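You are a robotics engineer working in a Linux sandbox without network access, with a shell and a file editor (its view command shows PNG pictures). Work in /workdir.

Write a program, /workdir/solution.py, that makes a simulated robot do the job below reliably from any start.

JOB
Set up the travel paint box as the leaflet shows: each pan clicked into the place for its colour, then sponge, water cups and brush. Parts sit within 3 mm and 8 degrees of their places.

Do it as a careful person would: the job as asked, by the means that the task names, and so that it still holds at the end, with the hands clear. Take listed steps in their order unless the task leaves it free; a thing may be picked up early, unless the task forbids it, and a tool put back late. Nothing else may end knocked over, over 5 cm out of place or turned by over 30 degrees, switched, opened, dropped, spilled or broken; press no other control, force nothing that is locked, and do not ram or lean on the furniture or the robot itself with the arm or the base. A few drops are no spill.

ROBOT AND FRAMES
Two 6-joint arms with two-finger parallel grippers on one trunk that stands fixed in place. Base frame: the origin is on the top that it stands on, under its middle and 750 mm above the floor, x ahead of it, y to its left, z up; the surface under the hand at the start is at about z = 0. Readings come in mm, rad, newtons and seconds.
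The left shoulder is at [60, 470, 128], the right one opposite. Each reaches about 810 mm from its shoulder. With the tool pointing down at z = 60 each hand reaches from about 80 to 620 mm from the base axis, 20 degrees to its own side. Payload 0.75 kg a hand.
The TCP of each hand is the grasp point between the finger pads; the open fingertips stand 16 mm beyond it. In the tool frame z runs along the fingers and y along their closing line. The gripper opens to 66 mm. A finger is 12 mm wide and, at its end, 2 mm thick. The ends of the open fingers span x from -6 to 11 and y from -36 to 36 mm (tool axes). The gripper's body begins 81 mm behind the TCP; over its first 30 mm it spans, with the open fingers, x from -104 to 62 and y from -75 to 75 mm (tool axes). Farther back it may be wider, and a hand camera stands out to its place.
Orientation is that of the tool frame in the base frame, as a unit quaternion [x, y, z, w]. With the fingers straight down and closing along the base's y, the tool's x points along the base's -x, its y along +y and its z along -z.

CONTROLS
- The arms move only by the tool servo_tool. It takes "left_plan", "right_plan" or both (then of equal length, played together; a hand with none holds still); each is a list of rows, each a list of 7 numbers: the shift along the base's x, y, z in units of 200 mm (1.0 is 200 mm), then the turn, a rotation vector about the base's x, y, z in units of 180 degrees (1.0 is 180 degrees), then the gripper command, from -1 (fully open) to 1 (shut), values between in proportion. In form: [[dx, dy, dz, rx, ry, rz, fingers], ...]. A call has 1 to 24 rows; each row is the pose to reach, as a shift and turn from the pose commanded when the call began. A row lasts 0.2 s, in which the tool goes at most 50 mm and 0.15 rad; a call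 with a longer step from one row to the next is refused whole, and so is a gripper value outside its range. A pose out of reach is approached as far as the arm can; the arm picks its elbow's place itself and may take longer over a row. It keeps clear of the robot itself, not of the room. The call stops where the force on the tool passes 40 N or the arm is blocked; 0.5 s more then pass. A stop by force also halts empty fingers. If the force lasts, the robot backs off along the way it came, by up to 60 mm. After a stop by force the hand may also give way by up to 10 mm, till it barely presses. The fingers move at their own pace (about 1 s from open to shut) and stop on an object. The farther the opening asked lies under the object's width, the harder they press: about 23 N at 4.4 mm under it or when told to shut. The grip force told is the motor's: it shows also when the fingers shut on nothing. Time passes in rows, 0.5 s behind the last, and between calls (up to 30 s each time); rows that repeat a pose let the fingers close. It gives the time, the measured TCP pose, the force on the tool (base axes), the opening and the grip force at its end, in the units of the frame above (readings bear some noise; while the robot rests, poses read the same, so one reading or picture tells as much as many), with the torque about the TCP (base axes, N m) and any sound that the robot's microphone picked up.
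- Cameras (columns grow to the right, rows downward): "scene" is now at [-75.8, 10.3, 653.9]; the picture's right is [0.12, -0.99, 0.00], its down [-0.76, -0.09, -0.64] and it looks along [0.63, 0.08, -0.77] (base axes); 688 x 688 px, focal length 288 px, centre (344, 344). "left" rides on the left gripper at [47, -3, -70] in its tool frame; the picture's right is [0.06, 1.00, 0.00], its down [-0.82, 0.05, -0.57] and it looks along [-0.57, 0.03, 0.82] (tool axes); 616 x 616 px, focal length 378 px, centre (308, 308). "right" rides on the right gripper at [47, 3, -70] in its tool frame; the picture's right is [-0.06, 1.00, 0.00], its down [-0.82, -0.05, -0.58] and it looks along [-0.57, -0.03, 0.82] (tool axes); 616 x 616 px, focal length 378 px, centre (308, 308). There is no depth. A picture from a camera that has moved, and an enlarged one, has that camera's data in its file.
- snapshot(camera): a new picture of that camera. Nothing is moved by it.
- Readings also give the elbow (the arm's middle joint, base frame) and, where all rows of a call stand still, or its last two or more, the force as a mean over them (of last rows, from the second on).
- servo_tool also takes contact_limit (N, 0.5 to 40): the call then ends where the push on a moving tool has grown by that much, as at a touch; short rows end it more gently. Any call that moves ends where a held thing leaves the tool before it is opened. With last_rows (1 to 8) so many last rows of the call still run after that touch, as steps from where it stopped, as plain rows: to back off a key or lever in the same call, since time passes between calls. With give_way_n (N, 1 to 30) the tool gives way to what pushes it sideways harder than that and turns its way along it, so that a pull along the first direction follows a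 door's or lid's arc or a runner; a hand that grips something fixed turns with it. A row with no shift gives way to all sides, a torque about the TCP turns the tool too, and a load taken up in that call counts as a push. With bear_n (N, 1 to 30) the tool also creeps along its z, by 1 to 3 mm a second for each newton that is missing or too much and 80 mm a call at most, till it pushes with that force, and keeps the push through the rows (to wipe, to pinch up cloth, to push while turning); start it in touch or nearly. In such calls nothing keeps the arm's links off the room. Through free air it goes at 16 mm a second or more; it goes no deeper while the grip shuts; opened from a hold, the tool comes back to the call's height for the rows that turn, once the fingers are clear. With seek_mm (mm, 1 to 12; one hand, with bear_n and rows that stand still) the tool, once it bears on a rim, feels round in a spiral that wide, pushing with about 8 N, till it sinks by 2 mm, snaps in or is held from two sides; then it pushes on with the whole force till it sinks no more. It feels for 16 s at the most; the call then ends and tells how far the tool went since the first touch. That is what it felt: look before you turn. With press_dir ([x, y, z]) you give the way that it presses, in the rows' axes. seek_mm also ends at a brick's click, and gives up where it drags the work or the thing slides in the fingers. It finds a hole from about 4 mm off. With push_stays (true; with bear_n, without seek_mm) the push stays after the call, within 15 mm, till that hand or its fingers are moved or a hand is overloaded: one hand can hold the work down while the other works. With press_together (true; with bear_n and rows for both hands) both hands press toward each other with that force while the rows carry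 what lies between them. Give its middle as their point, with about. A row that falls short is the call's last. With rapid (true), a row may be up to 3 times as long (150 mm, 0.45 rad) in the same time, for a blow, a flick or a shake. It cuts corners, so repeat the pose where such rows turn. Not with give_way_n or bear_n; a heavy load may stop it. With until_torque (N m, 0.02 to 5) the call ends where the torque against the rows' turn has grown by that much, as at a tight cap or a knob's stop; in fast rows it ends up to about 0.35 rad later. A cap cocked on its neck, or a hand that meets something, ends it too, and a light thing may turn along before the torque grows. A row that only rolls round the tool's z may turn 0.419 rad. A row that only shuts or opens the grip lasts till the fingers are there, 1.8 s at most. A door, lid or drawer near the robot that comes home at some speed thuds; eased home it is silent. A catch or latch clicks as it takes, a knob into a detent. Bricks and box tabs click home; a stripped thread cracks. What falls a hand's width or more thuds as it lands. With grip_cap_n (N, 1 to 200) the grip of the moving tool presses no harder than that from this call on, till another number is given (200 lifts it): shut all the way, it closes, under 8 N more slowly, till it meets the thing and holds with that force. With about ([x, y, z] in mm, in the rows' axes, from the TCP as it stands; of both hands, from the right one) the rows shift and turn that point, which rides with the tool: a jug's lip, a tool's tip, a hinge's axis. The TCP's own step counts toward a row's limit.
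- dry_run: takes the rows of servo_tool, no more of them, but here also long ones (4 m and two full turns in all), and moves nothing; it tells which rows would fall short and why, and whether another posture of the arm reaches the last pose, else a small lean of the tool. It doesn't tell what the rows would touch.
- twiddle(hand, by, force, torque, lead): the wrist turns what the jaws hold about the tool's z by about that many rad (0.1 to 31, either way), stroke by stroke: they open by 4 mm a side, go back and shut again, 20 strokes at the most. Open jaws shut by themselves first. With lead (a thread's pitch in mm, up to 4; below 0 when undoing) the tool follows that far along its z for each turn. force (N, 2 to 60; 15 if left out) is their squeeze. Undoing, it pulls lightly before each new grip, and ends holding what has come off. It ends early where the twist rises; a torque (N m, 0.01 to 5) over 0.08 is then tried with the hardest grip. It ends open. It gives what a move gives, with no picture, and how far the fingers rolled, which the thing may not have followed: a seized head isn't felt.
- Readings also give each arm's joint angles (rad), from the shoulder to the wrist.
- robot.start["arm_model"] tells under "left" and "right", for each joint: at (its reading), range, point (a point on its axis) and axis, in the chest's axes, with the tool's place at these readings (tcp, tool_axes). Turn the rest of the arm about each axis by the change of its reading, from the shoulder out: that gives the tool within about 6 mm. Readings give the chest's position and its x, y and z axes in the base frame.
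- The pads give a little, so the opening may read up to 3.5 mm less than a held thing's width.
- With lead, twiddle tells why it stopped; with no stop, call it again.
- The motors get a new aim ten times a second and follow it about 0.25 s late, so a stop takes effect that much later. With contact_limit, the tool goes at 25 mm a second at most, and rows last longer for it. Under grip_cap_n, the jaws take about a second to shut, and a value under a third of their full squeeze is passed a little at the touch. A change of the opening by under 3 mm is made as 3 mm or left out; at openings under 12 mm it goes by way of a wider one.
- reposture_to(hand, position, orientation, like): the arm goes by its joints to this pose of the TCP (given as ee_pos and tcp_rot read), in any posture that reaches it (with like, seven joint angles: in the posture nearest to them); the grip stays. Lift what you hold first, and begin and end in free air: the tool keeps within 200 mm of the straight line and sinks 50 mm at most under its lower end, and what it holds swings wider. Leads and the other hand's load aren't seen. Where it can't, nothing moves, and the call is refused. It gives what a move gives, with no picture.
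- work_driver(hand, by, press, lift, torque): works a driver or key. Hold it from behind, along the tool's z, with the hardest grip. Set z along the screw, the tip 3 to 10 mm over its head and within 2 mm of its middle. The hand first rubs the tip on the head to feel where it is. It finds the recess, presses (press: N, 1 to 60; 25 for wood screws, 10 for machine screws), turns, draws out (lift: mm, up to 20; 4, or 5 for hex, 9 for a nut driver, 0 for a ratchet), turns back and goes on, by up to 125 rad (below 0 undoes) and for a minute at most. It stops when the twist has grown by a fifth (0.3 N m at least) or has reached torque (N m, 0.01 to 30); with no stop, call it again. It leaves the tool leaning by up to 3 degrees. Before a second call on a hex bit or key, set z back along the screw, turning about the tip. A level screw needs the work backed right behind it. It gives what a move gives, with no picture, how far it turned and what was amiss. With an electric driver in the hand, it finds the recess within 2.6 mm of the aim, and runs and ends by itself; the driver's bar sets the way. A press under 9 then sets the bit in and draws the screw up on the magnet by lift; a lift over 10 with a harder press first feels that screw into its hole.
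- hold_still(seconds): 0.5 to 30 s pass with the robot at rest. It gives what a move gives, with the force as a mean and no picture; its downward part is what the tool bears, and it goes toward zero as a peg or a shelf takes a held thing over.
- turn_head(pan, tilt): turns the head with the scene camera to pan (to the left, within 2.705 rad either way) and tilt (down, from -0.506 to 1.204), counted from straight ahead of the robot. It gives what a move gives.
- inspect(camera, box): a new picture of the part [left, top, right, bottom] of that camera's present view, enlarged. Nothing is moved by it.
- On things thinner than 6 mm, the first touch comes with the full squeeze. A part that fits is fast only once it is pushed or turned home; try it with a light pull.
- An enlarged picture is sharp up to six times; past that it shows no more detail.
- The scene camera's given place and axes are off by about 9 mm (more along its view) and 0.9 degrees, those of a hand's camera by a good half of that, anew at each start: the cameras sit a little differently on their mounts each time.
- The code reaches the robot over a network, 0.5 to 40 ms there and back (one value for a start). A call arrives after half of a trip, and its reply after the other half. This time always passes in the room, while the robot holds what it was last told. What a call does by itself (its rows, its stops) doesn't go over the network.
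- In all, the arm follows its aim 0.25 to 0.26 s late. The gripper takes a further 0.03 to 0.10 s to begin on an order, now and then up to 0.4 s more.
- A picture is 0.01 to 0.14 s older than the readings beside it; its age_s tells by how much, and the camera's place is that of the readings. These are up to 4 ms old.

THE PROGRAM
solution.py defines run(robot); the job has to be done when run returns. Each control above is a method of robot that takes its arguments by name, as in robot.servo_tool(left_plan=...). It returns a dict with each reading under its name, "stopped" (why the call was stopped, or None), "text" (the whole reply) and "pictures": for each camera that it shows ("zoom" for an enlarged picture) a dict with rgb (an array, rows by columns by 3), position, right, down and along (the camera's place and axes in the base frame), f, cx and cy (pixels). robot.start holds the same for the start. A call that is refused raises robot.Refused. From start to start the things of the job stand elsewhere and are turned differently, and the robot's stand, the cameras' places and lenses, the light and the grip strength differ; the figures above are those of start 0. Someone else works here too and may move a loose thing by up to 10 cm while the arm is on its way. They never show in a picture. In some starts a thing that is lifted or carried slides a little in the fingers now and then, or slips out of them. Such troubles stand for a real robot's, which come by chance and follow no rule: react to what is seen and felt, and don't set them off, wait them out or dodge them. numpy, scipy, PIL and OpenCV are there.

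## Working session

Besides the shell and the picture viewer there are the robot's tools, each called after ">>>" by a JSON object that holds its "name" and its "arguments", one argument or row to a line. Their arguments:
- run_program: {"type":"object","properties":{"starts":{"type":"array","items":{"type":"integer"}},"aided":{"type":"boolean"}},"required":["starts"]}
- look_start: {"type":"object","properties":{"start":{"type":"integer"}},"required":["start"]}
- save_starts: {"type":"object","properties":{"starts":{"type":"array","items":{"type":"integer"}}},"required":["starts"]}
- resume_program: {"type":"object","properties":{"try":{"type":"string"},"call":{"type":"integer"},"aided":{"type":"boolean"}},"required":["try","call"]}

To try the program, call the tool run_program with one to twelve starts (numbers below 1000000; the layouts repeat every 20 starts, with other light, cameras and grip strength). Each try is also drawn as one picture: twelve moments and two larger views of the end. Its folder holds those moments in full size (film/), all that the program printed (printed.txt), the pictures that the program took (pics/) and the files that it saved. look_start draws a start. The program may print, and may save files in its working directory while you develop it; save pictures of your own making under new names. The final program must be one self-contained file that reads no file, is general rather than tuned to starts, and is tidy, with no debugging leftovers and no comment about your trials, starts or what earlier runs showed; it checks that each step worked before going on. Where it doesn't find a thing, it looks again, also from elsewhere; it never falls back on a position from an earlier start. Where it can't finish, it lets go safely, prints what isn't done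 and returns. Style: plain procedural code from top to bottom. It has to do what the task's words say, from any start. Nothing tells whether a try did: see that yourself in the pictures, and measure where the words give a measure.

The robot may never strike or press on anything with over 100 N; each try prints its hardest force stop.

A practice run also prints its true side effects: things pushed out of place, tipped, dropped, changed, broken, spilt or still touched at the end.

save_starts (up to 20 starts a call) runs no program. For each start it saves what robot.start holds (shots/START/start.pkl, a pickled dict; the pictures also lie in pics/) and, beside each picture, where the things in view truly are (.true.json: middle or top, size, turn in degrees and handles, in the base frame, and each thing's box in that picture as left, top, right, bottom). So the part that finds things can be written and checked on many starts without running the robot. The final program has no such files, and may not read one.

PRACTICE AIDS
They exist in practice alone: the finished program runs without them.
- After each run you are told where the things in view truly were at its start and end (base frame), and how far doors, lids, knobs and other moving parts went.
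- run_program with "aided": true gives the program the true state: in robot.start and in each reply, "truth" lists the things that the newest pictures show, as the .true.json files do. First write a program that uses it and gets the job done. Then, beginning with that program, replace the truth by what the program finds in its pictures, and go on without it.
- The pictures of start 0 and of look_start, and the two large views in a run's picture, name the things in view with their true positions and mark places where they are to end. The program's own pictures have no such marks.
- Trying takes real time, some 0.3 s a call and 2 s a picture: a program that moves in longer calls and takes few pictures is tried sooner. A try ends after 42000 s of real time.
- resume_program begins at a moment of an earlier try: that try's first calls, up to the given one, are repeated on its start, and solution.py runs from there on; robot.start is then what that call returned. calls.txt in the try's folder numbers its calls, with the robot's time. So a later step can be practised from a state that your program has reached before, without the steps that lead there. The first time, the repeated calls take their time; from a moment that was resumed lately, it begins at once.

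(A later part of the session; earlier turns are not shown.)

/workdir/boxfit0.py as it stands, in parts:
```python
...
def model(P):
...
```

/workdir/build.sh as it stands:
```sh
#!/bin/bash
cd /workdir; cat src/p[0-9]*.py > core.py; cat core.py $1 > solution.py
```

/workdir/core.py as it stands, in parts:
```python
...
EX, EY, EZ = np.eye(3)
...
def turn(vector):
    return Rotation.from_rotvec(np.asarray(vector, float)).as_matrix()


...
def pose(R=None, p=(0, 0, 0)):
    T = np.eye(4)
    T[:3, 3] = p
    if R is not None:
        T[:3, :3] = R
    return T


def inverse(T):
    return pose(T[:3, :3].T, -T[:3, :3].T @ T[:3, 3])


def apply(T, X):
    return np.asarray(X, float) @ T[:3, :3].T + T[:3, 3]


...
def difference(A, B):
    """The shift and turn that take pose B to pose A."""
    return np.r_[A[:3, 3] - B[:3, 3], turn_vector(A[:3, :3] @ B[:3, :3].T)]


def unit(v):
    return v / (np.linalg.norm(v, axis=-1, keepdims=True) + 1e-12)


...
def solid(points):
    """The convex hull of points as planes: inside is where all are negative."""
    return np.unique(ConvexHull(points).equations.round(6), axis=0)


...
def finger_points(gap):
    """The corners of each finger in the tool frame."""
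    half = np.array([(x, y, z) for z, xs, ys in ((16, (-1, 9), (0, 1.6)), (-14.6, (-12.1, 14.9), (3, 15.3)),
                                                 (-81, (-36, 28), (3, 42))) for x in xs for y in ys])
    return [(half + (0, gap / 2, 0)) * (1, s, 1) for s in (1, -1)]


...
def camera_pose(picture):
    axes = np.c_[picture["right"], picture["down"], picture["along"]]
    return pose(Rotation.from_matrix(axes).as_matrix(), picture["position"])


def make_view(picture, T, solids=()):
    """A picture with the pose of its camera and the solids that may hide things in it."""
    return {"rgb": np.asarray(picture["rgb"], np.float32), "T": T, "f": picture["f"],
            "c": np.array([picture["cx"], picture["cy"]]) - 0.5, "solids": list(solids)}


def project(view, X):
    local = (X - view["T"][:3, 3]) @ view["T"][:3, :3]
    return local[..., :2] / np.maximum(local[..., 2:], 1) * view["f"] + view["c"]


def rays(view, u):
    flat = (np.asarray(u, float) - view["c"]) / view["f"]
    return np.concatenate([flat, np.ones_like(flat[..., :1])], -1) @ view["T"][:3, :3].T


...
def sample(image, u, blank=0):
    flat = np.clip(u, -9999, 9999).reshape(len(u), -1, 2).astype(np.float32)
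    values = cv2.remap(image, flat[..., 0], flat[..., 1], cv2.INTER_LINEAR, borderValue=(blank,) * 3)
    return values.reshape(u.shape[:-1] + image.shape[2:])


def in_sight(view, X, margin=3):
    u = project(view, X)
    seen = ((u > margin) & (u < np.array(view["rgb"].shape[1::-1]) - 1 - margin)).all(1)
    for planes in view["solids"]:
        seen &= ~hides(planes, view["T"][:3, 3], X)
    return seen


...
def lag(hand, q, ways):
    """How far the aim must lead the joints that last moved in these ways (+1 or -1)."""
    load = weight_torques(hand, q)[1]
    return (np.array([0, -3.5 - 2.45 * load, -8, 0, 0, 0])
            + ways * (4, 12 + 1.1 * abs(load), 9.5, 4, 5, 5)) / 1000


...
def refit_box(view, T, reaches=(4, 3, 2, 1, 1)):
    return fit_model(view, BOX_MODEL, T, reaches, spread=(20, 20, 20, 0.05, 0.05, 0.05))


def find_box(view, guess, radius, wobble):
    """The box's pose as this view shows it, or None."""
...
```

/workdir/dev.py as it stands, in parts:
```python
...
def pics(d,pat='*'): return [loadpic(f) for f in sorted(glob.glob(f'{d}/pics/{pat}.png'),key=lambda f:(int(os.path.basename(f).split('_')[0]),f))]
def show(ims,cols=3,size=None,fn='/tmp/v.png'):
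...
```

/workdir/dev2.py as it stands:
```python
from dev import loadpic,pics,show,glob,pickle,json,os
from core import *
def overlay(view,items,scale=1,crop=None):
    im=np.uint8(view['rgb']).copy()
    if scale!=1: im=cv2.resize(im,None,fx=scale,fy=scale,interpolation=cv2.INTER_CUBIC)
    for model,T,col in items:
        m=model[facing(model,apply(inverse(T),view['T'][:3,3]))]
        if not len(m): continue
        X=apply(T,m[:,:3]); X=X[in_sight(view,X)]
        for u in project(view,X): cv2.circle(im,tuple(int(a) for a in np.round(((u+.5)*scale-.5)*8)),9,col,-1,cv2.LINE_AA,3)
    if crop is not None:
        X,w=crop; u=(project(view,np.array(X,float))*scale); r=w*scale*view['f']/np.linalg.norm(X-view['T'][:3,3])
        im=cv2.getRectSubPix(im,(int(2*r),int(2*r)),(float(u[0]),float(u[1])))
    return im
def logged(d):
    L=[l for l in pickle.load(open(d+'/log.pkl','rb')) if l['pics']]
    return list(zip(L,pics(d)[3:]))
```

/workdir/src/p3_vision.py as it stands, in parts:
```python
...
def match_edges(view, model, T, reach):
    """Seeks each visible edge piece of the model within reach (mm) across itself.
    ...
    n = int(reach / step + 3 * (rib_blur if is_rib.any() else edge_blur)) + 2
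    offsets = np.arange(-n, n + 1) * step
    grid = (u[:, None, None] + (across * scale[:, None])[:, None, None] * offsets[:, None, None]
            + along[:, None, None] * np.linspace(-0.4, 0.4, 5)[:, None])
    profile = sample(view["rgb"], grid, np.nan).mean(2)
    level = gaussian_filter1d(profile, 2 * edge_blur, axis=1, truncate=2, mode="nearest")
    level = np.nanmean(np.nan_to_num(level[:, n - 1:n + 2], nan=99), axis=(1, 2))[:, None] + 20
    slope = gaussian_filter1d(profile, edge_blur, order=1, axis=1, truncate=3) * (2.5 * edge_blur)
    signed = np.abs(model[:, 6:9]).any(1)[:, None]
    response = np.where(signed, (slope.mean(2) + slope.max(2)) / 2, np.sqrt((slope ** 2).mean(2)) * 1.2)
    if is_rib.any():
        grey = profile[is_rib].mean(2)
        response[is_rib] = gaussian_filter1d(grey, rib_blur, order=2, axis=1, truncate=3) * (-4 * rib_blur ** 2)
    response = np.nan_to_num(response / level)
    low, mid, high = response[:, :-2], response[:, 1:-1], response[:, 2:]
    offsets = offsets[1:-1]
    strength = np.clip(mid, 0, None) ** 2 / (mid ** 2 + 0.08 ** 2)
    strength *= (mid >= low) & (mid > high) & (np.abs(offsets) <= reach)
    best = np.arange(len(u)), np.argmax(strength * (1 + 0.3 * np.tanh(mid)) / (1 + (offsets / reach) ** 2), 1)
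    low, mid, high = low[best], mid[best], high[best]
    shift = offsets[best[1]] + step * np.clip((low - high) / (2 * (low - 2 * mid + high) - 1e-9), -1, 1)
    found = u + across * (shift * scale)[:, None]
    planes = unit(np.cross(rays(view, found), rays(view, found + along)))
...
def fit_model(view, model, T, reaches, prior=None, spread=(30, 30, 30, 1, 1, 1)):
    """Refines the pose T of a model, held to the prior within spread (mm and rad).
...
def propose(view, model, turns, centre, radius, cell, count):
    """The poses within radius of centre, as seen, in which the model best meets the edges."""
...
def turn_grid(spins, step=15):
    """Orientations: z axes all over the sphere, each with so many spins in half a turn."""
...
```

```bash
cd /workdir
cat >> dev2.py <<'E'
def shots(d):
    L=[l for l in pickle.load(open(d+'/log.pkl','rb')) if l['control']=='picture']
    return list(zip(L,pics(d)[3:]))
def topview(v,T,z,x0,x1,y0,y1,s,grid=None):
    xs=np.arange(x1,x0,-1/s); ys=np.arange(y1,y0,-1/s)
    X=np.stack(np.broadcast_arrays(xs[:,None],ys[None,:],z),-1).astype(float)
    im=np.uint8(sample(v['rgb'],project(v,apply(T,X))).clip(0,255))
    return ruled(im,x0,x1,y0,y1,s,grid) if grid else im
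def ruled(im,x0,x1,y0,y1,s,grid):
    im=np.ascontiguousarray(im)
    for x in np.arange(np.ceil(x0/grid)*grid,x1,grid):
        r=int(round((x1-x)*s)); im[r:r+1,::4]=(255,0,0); cv2.putText(im,'%g'%x,(0,r),0,.4,(255,255,0),1)
    for y in np.arange(np.ceil(y0/grid)*grid,y1,grid):
        c=int(round((y1-y)*s)); im[::4,c:c+1]=(255,0,0); cv2.putText(im,'%g'%y,(c,12),0,.4,(255,255,0),1)
    return im
E
python3 - <<'E'
from dev2 import *
S=[(l,p) for l,p in shots('runs/011_start2') if l['tag']=='rests']
V=[]
for (l,p),(l2,p2) in zip(S[::2],S[1::2]):
    v=make_view(p,l['T'],[solid(apply(l['tool'],Q)) for Q in finger_points(64.5)]); B,q,_=refit_box(v,l['boxpose']); print(q)
    V.append((make_view(p2,l['T']),B))
ims=[]
for y in (-2,-57):
  for z in (3,5,7,9,11):
    a=[topview(v,B,z,-15,15,y-12,y+12,14).astype(float) for v,B in V]
    e=[cv2.GaussianBlur(i.mean(2),(0,0),1.5)-cv2.GaussianBlur(i.mean(2),(0,0),8) for i in a]
    im=np.uint8(np.clip(128+6*np.dstack([e[0],e[1],e[2]]),0,255))
    ims.append(ruled(im,-15,15,y-12,y+12,14,5))
show(ims,5)
E
```

```text
0.8248667066231963
0.7781868045819746
0.798631337056275
0.7771607759082657
```

View /tmp/v.png

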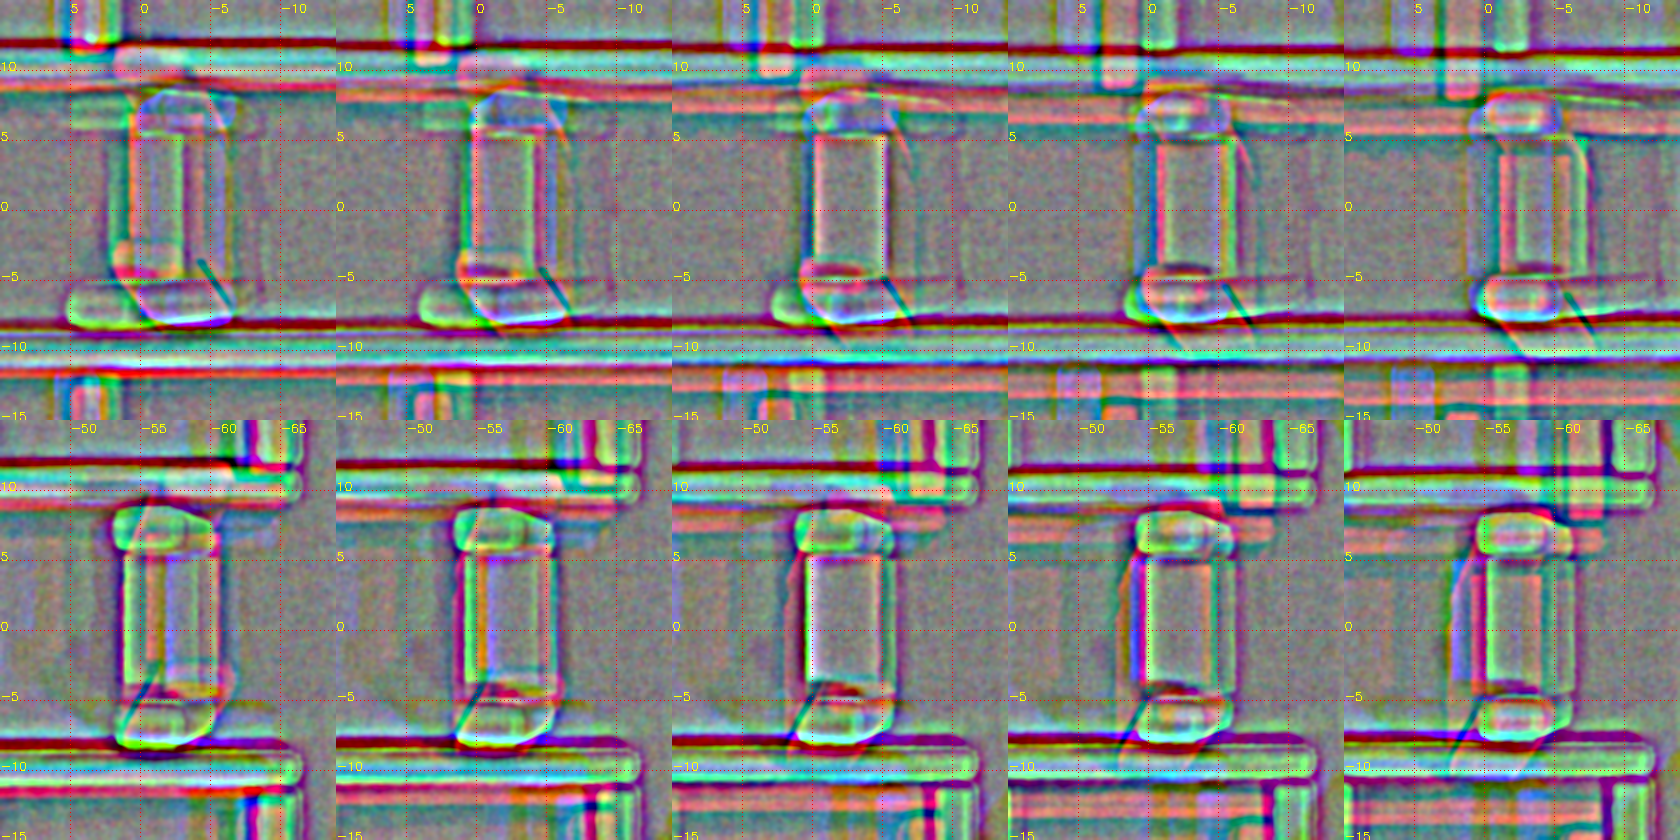

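```bash
cd /workdir
cat >> dev2.py <<'E'
BOXY={0:90,1:140,3:90,8:-10}
def scene_views(s):
    P=pics(f'runs/004_start{s}')[3:]
    v=make_view(P[4],camera_pose(P[4])); true=pose(p=(292,BOXY[s],18))
    B=find_box(v,true,40,.05); fix=true@inverse(B)
    return [make_view(p,fix@camera_pose(p)) for p in P],true,B
E
python3 - <<'E'
from dev2 import *
ims=[]
for s in (0,8):
    V,B,B0=scene_views(s); print(difference(B0,B)*[1,1,1,57,57,57])
    ims.append(topview(V[2],B,-5,-150,420,-480,380,1.6,50))
show(ims,1)
E
```

```text
[  0.73  -2.92 -26.32  -0.     0.9   -0.16]
[-3.12 -4.19 -9.04 -0.01  0.19 -0.26]
```

View /tmp/v.png

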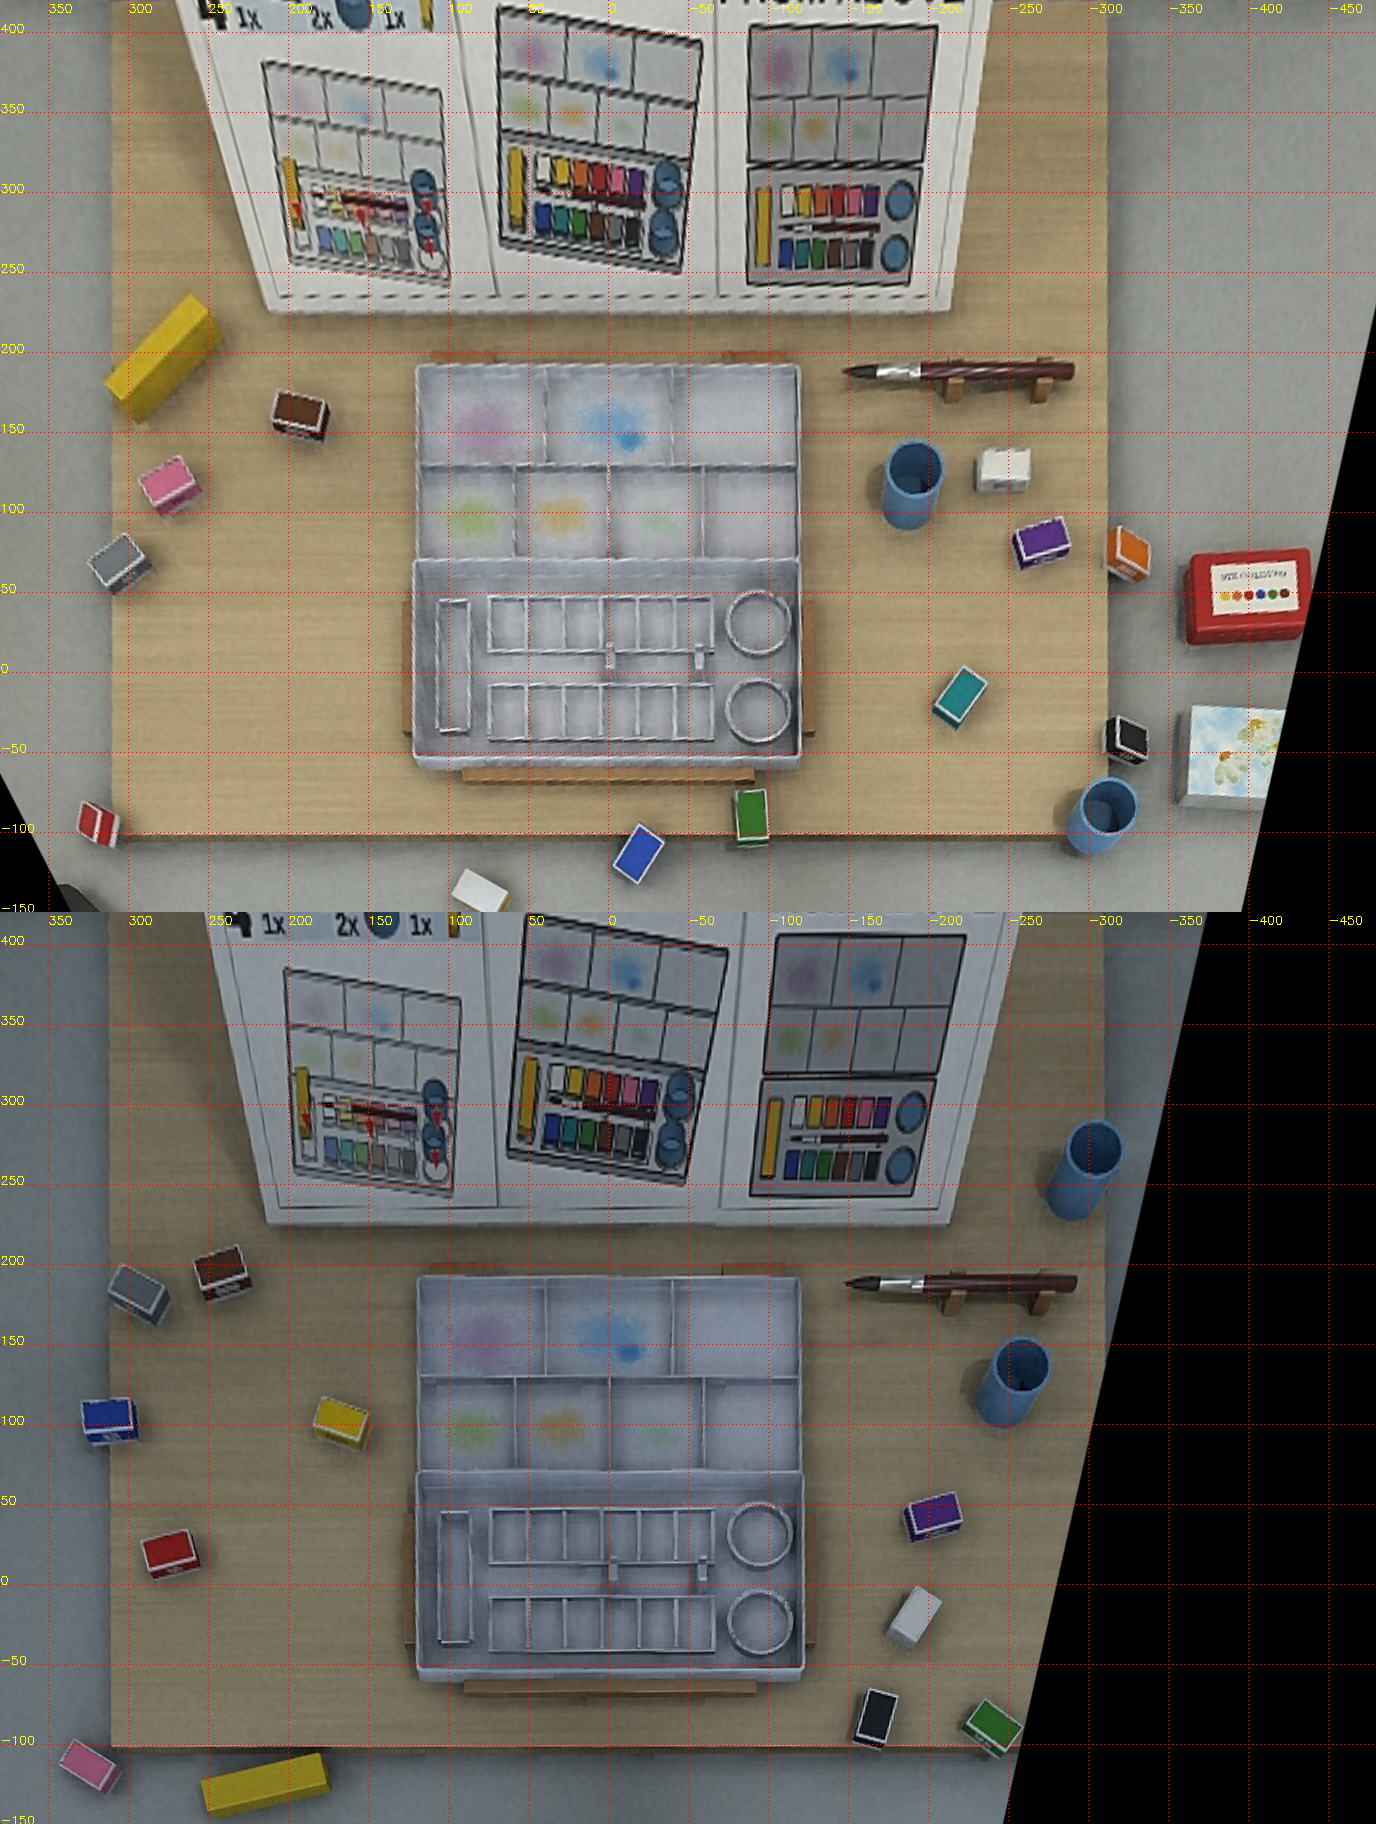

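```bash
cd /workdir
python3 - <<'E'
from dev2 import *
V,B,B0=scene_views(0); v=V[1]; e=v['T'][:3,3]
C=[]
for u,y in (((46,76),212),((630-688+688,113),-212),((52,472),212),((569,518),-212)):
    r=rays(v,np.array(u,float)); X=e+r*(90+y-e[1])/r[1]; print(X-B[:3,3]); C.append(X)
def miss(x):
    a=x[2]; up=np.array([np.sin(a),0,np.cos(a)])
    P=[np.array([292+x[0],90+y*x[3],x[4]])+up*h for y,h in ((1,x[1]),(-1,x[1]),(1,0),(-1,0))]
    return np.r_[(project(v,np.array(P))-[(46,76),(630,113),(52,472),(569,518)]).ravel(),x[4]-14]
r=least_squares(miss,[225,297,.3,212,14]); print(r.x,np.degrees(r.x[2]),r.fun)
x=r.x; a=x[2]; up=np.array([np.sin(a),0,np.cos(a)])
T=pose(np.c_[up,EY,np.cross(up,EY)],[292+x[0],90,x[4]])
ims=[topview(v,T,0,5,75,-200,-70,10)]
from lib1 import meas
best=[]
for l,p in logged('runs/006_start0'):
    if l['tag']!='box': continue
    w=make_view(p,camera_pose(p)); X=apply(T,[[30,-135,0],[30,-190,0],[30,-80,0]])
    if in_sight(w,X,30).all():
        Bw=find_box(w,B,45,.1)
        if Bw is not None:
            w['T']=B@inverse(Bw)@w['T']; best.append((np.linalg.norm(np.diff(project(w,X[1:]),axis=0)),w))
best.sort(key=lambda b:-b[0]); print([round(b[0]) for b in best])
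ims+=[topview(b[1],T,0,5,75,-200,-70,10) for b in best[:1]]
show(ims,1)
E
```

```text
[379.3  212.   257.32]
[ 372.02 -212.    261.45]
[226.67 212.    -7.12]
[ 221.53 -212.      1.06]
[225.79 303.78   0.53 212.52  13.38] 30.411420286736554 [-0.6  -0.26 -1.22  0.08 -1.43 -1.38 -0.78  0.8  -0.62]
[139, 138, 135, 128, 126, 101]
```

View /tmp/v.png

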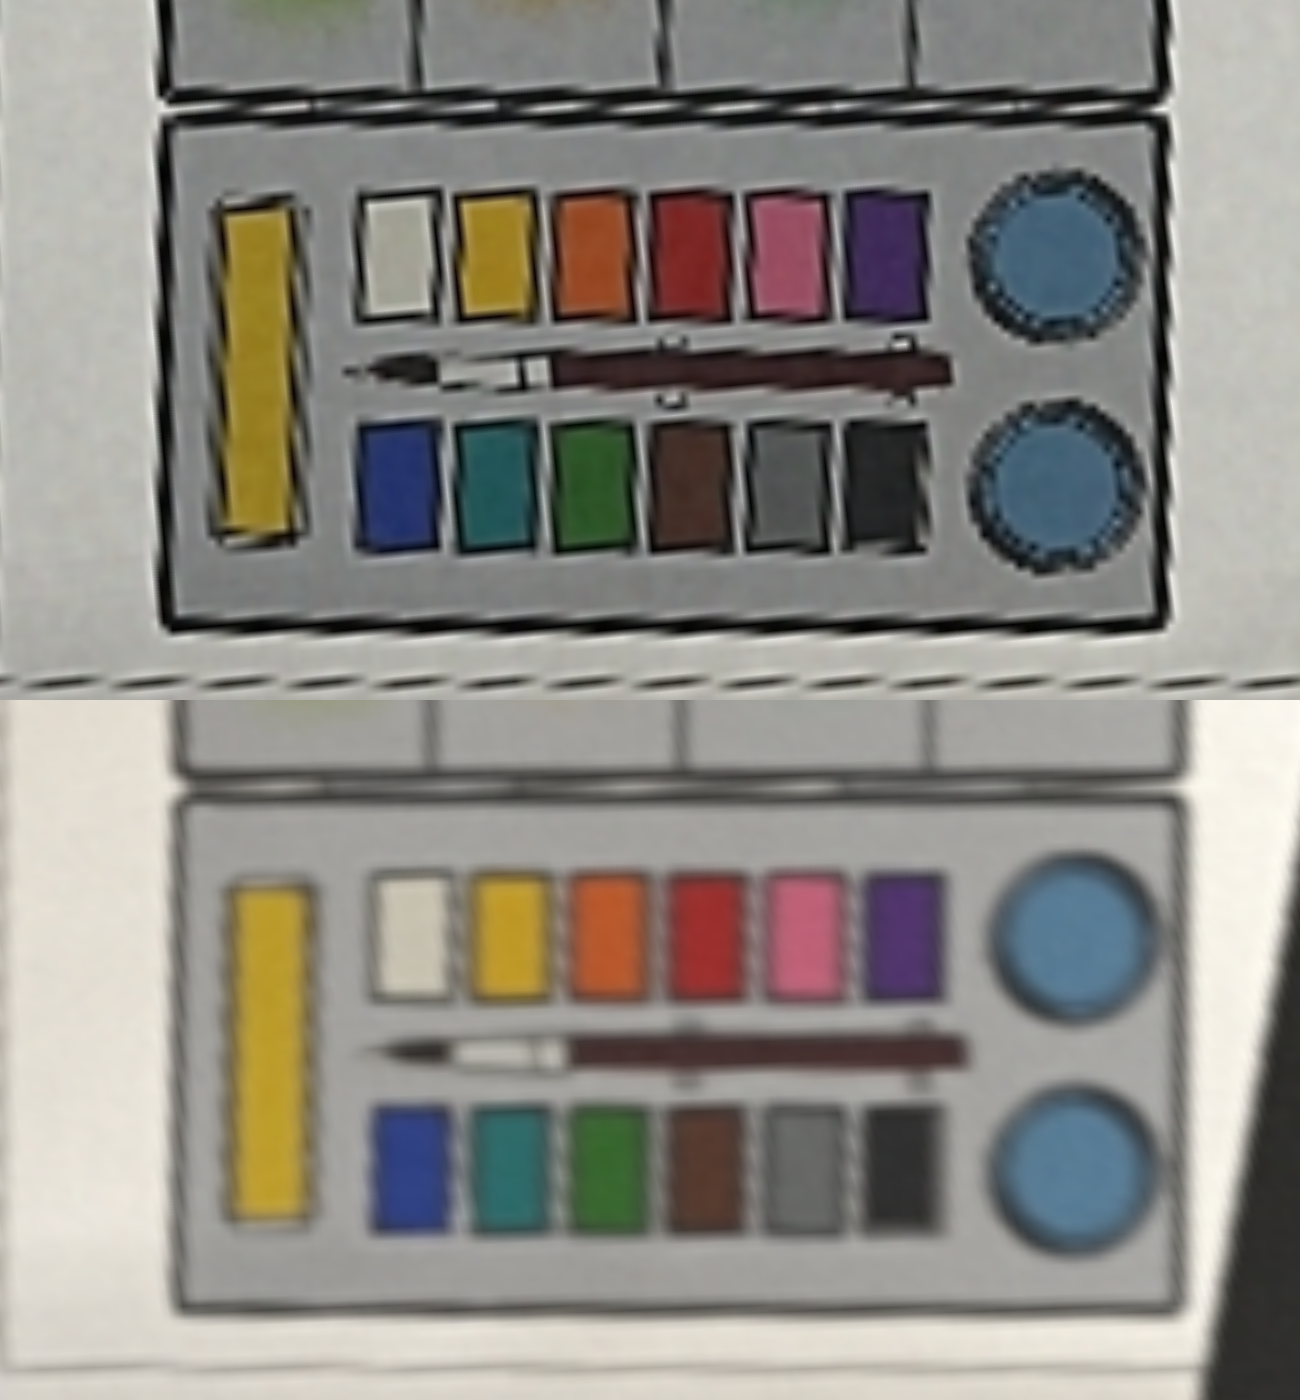

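```bash
cd /workdir
python3 - <<'E'
from dev2 import *
ims=[]
for s in (0,19):
  for l,p in logged(f'runs/007_start{s}'):
    if 'brush' in str(l['tag']):
        print(l['tag'],p['fn'],l['box']); ims.append(p['rgb'])
show(ims,2)
E
```

```text
short travel brush runs/007_start0/pics/060_right.png None
short travel brush runs/007_start0/pics/061_zoom.png [179, 35, 439, 295]
short travel brush runs/007_start19/pics/073_right.png None
short travel brush runs/007_start19/pics/074_zoom.png [176, 38, 436, 298]
```

View /tmp/v.png

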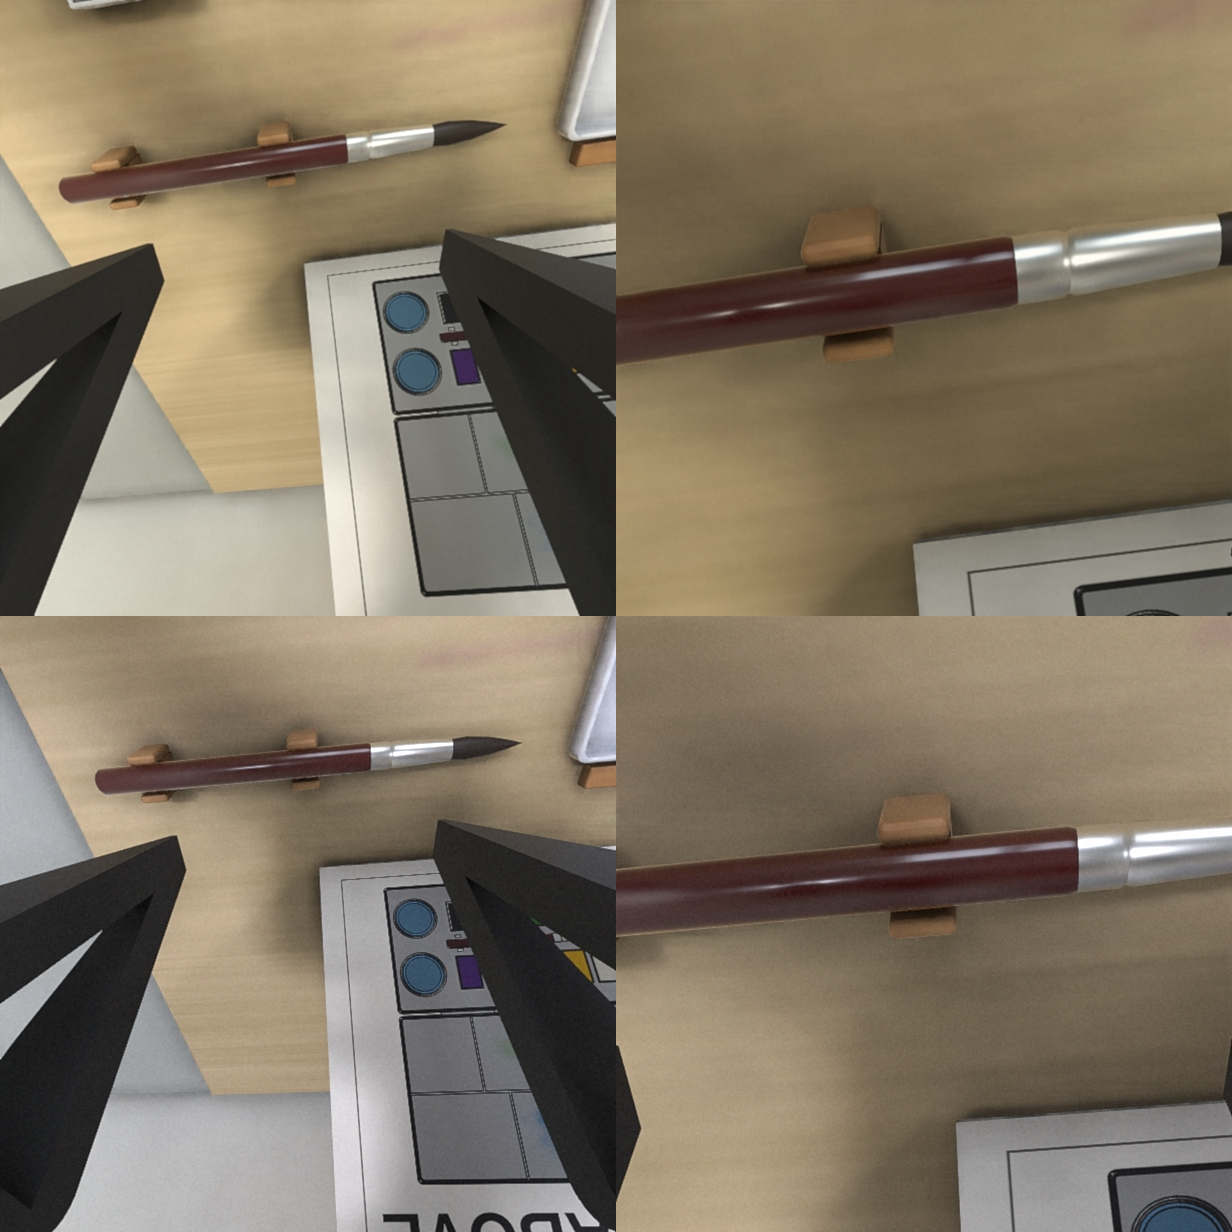

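```bash
cd /workdir && cat parfit.py && cat > src/p2_models.py <<'E'


# ---------------------------------------------------------------- what the things look like
# A model is a table of short edge pieces. Its columns: place, piece vector, the way to the
# brighter side (zero if unknown), the normals of the two faces that meet there, and its sort.

MARKING, OUTLINE, RIB, GROOVE = range(4)
NONE = np.zeros(3)


def line(a, b, sort, face=EZ, other=None, bright=NONE, spacing=3.0):
    a, b = np.array(a, float), np.array(b, float)
    n = max(1, int(round(np.linalg.norm(b - a) / spacing)))
    rest = np.r_[(b - a) / n, bright, face, face if other is None else other, sort]
    return np.c_[a + np.outer((np.arange(n) + 0.5) / n, b - a), np.tile(rest, (n, 1))]


def circle(centre, radius, sort, pieces, face=(0, 1), bright=(0, 0)):
    """A circle round z. The face's normal and the brighter side are given as (outward, upward)."""
    ways = [np.array([np.cos(a), np.sin(a), 0]) for a in np.linspace(0, 2 * np.pi, pieces + 1)]
    return np.vstack([line(centre + radius * a, centre + radius * b, sort, face[0] * a + face[1] * EZ,
                           bright=bright[0] * a + bright[1] * EZ, spacing=9) for a, b in zip(ways, ways[1:])])


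def block_model(size, spacing=3.0):
    half, rows = np.array(size) / 2, []
    for i in range(3):
        along, u, v = np.roll(np.eye(3), -i, 0)
        for a in (u, -u):
            for b in (v, -v):
                rows.append(line((a + b - 0.93 * along) * half, (a + b + 0.93 * along) * half,
                                 OUTLINE, a, b, spacing=spacing))
    return np.vstack(rows)


def round_model(profile, facets, spacing=3.0):
    """The outline of a body turned about z, from its (radius, z) profile, bottom to top."""
    rows, step = [], 2 * np.pi / facets
    path = np.array([(0, profile[0][1])] + list(profile) + [(0, profile[-1][1])], float)
    slopes = unit(np.diff(path, axis=0))
    for angle in np.arange(facets) * step:
        def at(r, z, a):
            return np.array([r * np.cos(angle + a), r * np.sin(angle + a), z])

        def normal(i, a):
            return at(slopes[i, 1], -slopes[i, 0], a)

        for i in (1, len(path) - 2):
            rows.append(line(at(*path[i], -step / 2), at(*path[i], step / 2), OUTLINE,
                             normal(i - 1, 0), normal(i, 0), spacing=9))
        for i in np.nonzero(np.diff(path[:, 1]) > 3)[0]:
            rows.append(line(at(*path[i], 0), at(*path[i + 1], 0), OUTLINE,
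                             normal(i, -step / 2), normal(i, step / 2), spacing=spacing))
    return np.vstack(rows)


def pan_model(white):
    """A white body with paint on top and a label round it; both hardly show on the white pan."""
    half, rows = np.array((9.5, 15, 6)), [block_model((19, 30, 12))]
    for out, along in ((EX, EY), (-EX, EY), (EY, EX), (-EY, EX)):
        a, b = (out - along) * half, (out + along) * half
        top = 6 * EZ - (1.15 if white else 1.0) * out
        rows.append(line(a + top + 1.5 * along, b + top - 1.5 * along, GROOVE if white else MARKING, bright=out))
        for z, bright in () if white else ((-3.0, -EZ), (4.05, EZ)):
            rows.append(line(a + z * EZ + along, b + z * EZ - along, MARKING, out, bright=bright))
    return np.vstack(rows)


def cup_model():
    return np.vstack([round_model([(17, -13.85), (17.1, 11.75), (17.55, 11.75), (17.55, 13.85)], 36),
                      circle(13.85 * EZ, 15.35, MARKING, 36, bright=(1, 0))])


def brush_model(r=(3.7, 4.3, 4.5, 4.0, 3.1, 3.2, 1.9), z=(22, 49, 71)):
    """The brush along z, with its bristles up."""
    profile = [(r[0], -71), (r[1], -45), (r[2], -15), (r[3], z[0]), (r[4], z[1]), (r[5], 56), (r[6], 65), (0.2, z[2])]
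    return np.vstack([round_model(profile, 18, 4), circle(z[0] * EZ, r[3], MARKING, 12, (1, 0), (0, 1)),
                      circle(z[1] * EZ, r[4], MARKING, 12, (1, 0), (0, -1))])


def finger_model(gap):
    rows = []
    for s in (1, -1):
        tip_out, back, tip_in, tip_far, inner = (np.array(P) * (1, s, 1) + (0, s * gap / 2, 0) for P in (
            (9, 1.45, 16), (14.9, 15.3, -14.6), (9, -0.1, 16), (-1, -0.1, 16), (-12.1, 3, -14.6)))
        for p, q, bright, n in ((tip_out, back, EX, 12), (tip_in, tip_far, -s * EY, 8), (tip_far, inner, -s * EY, 12)):
            rows.append(line(p + 0.08 * (q - p), q + 0.08 * (p - q), MARKING, -EZ, bright=bright,
                             spacing=0.84 * np.linalg.norm(q - p) / n))
    return np.vstack(rows)


def finger_points(gap):
    """The corners of each finger in the tool frame."""
    half = np.array([(x, y, z) for z, xs, ys in ((16, (-1, 9), (0, 1.6)), (-14.6, (-12.1, 14.9), (3, 15.3)),
                                                 (-81, (-36, 28), (3, 42))) for x in xs for y in ys])
    return [(half + (0, gap / 2, 0)) * (1, s, 1) for s in (1, -1)]


def box_model():
    """The ridges of the box. Its frame: the middle of its floor, at the height of the pockets' ribs."""
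    rows = []
    for s in (1, -1):
        for i in range(7):
            y = 4.3 + 23 * (i - 3)
            rows.append(line((s * 13.6, y, 0), (s * 40.8, y, 0), RIB, spacing=4))
        for x in (10.5, 43.9):
            rows.append(line((s * x, -64.8, 0.3), (s * x, 73.2, 0.3), RIB, spacing=4))
        rows.append(line((-35.5, 95 + s * 9.8, 2.9), (35.5, 95 + s * 9.8, 2.9), RIB, spacing=4))
        rows.append(line((s * 39.9, 88, 2.9), (s * 39.9, 102, 2.9), RIB))
        rows.append(circle(np.array([s * 27.2, -93.35, 2.15]), 19, RIB, 28))
        rows.append(line((s * 60.5, -113, 9.15), (s * 60.5, 113, 9.15), RIB, spacing=6))
        rows.append(line((-54, s * 118.9, 9.15), (54, s * 118.9, 9.15), RIB, spacing=5))
    return np.vstack(rows)


BOX_MODEL = box_model()
RIB_LEVEL = 18.0
E
python3 - <<'E'
s=open('src/p3_vision.py').read()
s=s.replace('''    signed = np.abs(model[:, 6:9]).any(1)[:, None]
''','''    signed = np.abs(model[:, 6:9]).any(1)[:, None]
''')
s=s.replace('''    response = np.nan_to_num(response / level)
''','''    is_groove = model[:, 15] == GROOVE
    if is_groove.any():
        grey, blur = profile[is_groove].mean(2), max(0.25, 0.9 * pixel) / step
        response[is_groove] = gaussian_filter1d(grey, blur, order=2, axis=1, truncate=4) * (12 * blur ** 2)
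    response = np.nan_to_num(response / level)
''')
open('src/p3_vision.py','w').write(s)
E
./build.sh "" && python3 - <<'E'
from dev2 import *
from lib1 import meas
ims=[]
BR=brush_model(); PW=pan_model(True); PC=pan_model(False)
turns=np.array([turn(a*EZ)@turn((np.pi/2+b)*EY) for a in np.radians(np.arange(0,360,3)) for b in (0,)])
for s in (0,19):
  for l,p in logged(f'runs/007_start{s}'):
    if 'brush' in str(l['tag']) and l['box'] is None:
        v=make_view(p,camera_pose(p)); import time; t=time.time()
        fits=[fit_model(v,BR,T,(6,4,2,1.2,.7),spread=(30,30,30,.2,.2,.2)) for T in propose(v,BR,turns,np.array([466,-122,28.]),30,3,4)]
        T,q,L=max(fits,key=lambda f:f[1]); print(time.time()-t,[round(f[1],2) for f in fits],T[:3,3],T[:3,2])
        X,pl,st,ln=match_edges(v,BR,T,1.5); loc=apply(inverse(T),X); m=((X-v['T'][:3,3])*pl).sum(1); out=unit(loc*[1,1,0])@T[:3,:3].T
        side=np.abs((pl*out).sum(1))>.8
        r=np.hypot(loc[:,0],loc[:,1])-m*np.sign((pl*out).sum(1))
        print([(int(z),round(np.median(r[side&(np.abs(loc[:,2]-z)<4)]),2)) for z in range(-68,72,8)])
        ax=np.abs(pl@T[:3,2])>.7; zz=loc[:,2]-m/(pl@T[:3,2]); print(zz[ax].round(1))
        ims.append(overlay(v,[(BR,T,(0,255,0))],2,(T[:3,3],85)))
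    if 'white' in str(l['tag']) and l['box'] is None:
        v=make_view(p,camera_pose(p)); c=[t for t in l['state'].get('truth',[]) if 'white' in t['name']] 
        c=np.array(c[0]['centre'])
        for M in (PW,PC):
            fits=[fit_model(v,M,T,(3.2,2,1.1,.6)) for T in propose(v,M,turn_grid(14),c,25,1.6,10)]
            print([(round(f[1],2),round((f[1]-.45)*f[2]),round(f[0][2,2],1)) for f in sorted(fits,key=lambda f:-(f[1]-.45)*f[2])[:5]])
        T=max(fits,key=lambda f:(f[1]-.45)*f[2])[0]
        ims.append(cv2.resize(overlay(v,[],1,(T[:3,3],25)),(500,500),interpolation=cv2.INTER_CUBIC))
show(ims,4,500)
E
```

```text
from dev2 import *
def parfit(mk,x,views,Ts,reaches,w=.02):
    x=np.array(x,float); Ts=list(Ts)
    for reach in reaches:
        m=mk(x); Ms=[]
        for i,v in enumerate(views):
            Ts[i],q,L=fit_model(v,m,Ts[i],(reach,reach))
            X,pl,st,ln=match_edges(v,m,Ts[i],reach); loc=apply(inverse(Ts[i]),X)
            Ms.append(([np.argmin(np.linalg.norm(m[:,:3]-a,axis=1)) for a in loc],pl,st*np.sqrt(ln),q))
        n=len(x); J=[(mk(x+np.eye(n)[k]*1e-3)[:,:3]-m[:,:3])/1e-3 for k in range(n)]
        rows=[];rs=[]
        for i,(v,T,(idx,pl,st,q)) in enumerate(zip(views,Ts,Ms)):
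            X=apply(T,m[idx,:3]); r=((X-v['T'][:3,3])*pl).sum(1); wt=st/np.sqrt(1+(r/(reach/4))**2)
            A=np.zeros((len(X),n+6*len(views))); A[:,n+6*i:n+6*i+6]=np.c_[pl,np.cross(X-T[:3,3],pl)]
            for k in range(n): A[:,k]=((J[k][idx]@T[:3,:3].T)*pl).sum(1)
            rows.append(A*wt[:,None]); rs.append(r*wt)
        A=np.vstack(rows); r=np.concatenate(rs); d=-np.linalg.solve(A.T@A+w*np.eye(A.shape[1]),A.T@r)
        x+=d[:n]; Ts=[nudged(T,d[n+6*i:n+6*i+6]) for i,T in enumerate(Ts)]
    print(x,np.round([m[3] for m in Ms],2)); return x,Ts
if __name__=='__main__':
    D=pickle.load(open('/tmp/pans.pkl','rb'))
    mkv=lambda fn:make_view(loadpic(fn),camera_pose(loadpic(fn)))
    P=[d for d in D if 'pan' in d[0] and 'white' not in d[0]]
    x,Ts=parfit(lambda x:pan_model(True,(x[0],30,x[1]),x[2],(x[3],x[4])),[19,12,1.2,-3,4.7],[mkv(d[1]) for d in P],[d[2] for d in P],(1.5,1,1,.7,.5,.5,.4))
    print([round(np.degrees(np.arccos(T[2,2]))) for T in Ts])
    C=[d for d in D if 'cup' in d[0]]; vs=[mkv(d[1]) for d in C]; T0=[]
    for v,d,c in zip(vs,C,([397,-95,27],[196,-210,27],[157,-90,17],[264,-111,27])):
        m=cup_model(); R=[fit_model(v,m,T,(3,2,1.2,.7),spread=(10,10,10,.4,.4,.4)) for T in propose(v,m,turn_grid(1,12),np.array(c)+[0,0,3.],26,1.6,10)]
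        T0.append(max(R,key=lambda r:(r[1]-.45)*r[2])[0])
    x,Ts=parfit(lambda x:cup_model(x[0],x[1],x[2],x[3],-14.4,14.4),[15.5,15.8,16.6,14.3],vs,T0,(1.5,1,1,.7,.5,.5,.4))
    for T in Ts: print(T[:3,3],T[:3,2])
    ims=[cv2.resize(overlay(v,[(cup_model(*x,-14.4,14.4),T,(255,0,255))],crop=(T[:3,3],25)),(400,400)) for v,T in zip(vs,Ts)]
    show(ims,4)
0.12944293022155762 [np.float64(0.67), np.float64(0.47), np.float64(0.22), np.float64(0.18)] [ 462.14 -131.97   33.02] [-0.08  1.   -0.01]
[(-68, np.float64(3.84)), (-60, np.float64(3.98)), (-52, np.float64(4.5)), (-44, np.float64(4.3)), (-36, np.float64(4.02)), (-28, np.float64(4.11)), (-20, np.float64(4.1)), (-12, np.float64(4.05)), (-4, np.float64(4.57)), (4, np.float64(4.28)), (12, np.float64(4.09)), (20, np.float64(4.21)), (28, np.float64(3.99)), (36, np.float64(3.08)), (44, np.float64(3.37)), (52, np.float64(3.24)), (60, np.float64(2.59)), (68, np.float64(0.63))]
[ 71.  -71.1  71.1 -71.1  71.2 -71.   71.1 -70.9  71.   71.1  22.1  22.   22.   22.   48.6  48.5  48.6  48.5]
[(np.float64(0.82), 37, np.float64(-1.0)), (np.float64(0.77), 31, np.float64(-0.9)), (np.float64(0.77), 30, np.float64(-0.8)), (np.float64(0.75), 29, np.float64(-0.9)), (np.float64(0.7), 25, np.float64(-0.8))]
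[(np.float64(0.81), 67, np.float64(1.0)), (np.float64(0.81), 67, np.float64(1.0)), (np.float64(0.78), 52, np.float64(-1.0)), (np.float64(0.78), 50, np.float64(-1.0)), (np.float64(0.85), 41, np.float64(-1.0))]
0.10594773292541504 [np.float64(0.68), np.float64(0.53), np.float64(0.26), np.float64(0.31)] [ 460.89 -122.5    21.19] [-0.03  1.    0.02]
[(-68, np.float64(3.77)), (-60, np.float64(4.05)), (-52, np.float64(4.4)), (-44, np.float64(4.34)), (-36, np.float64(4.41)), (-28, np.float64(4.1)), (-20, np.float64(4.09)), (-12, np.float64(4.28)), (-4, np.float64(4.56)), (4, np.float64(4.41)), (12, np.float64(4.15)), (20, np.float64(4.22)), (28, np.float64(4.03)), (36, np.float64(3.22)), (44, np.float64(2.96)), (52, np.float64(3.27)), (60, np.float64(2.58)), (68, np.float64(0.63))]
[-71.1  71.  -71.1  71.2 -71.1  71.2 -71.   71.2 -70.8  71.2 -70.6  71.2  22.1  22.   22.   22.   21.9  48.5  48.5  48.5  48.5]
[(np.float64(0.87), 79, np.float64(1.0)), (np.float64(0.95), 49, np.float64(-1.0)), (np.float64(0.68), 43, np.float64(1.0)), (np.float64(0.86), 41, np.float64(-0.9)), (np.float64(0.85), 39, np.float64(-0.8))]
[(np.float64(0.84), 72, np.float64(1.0)), (np.float64(0.84), 72, np.float64(1.0)), (np.float64(0.83), 70, np.float64(1.0)), (np.float64(0.95), 49, np.float64(-1.0)), (np.float64(0.95), 49, np.float64(-1.0))]
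```

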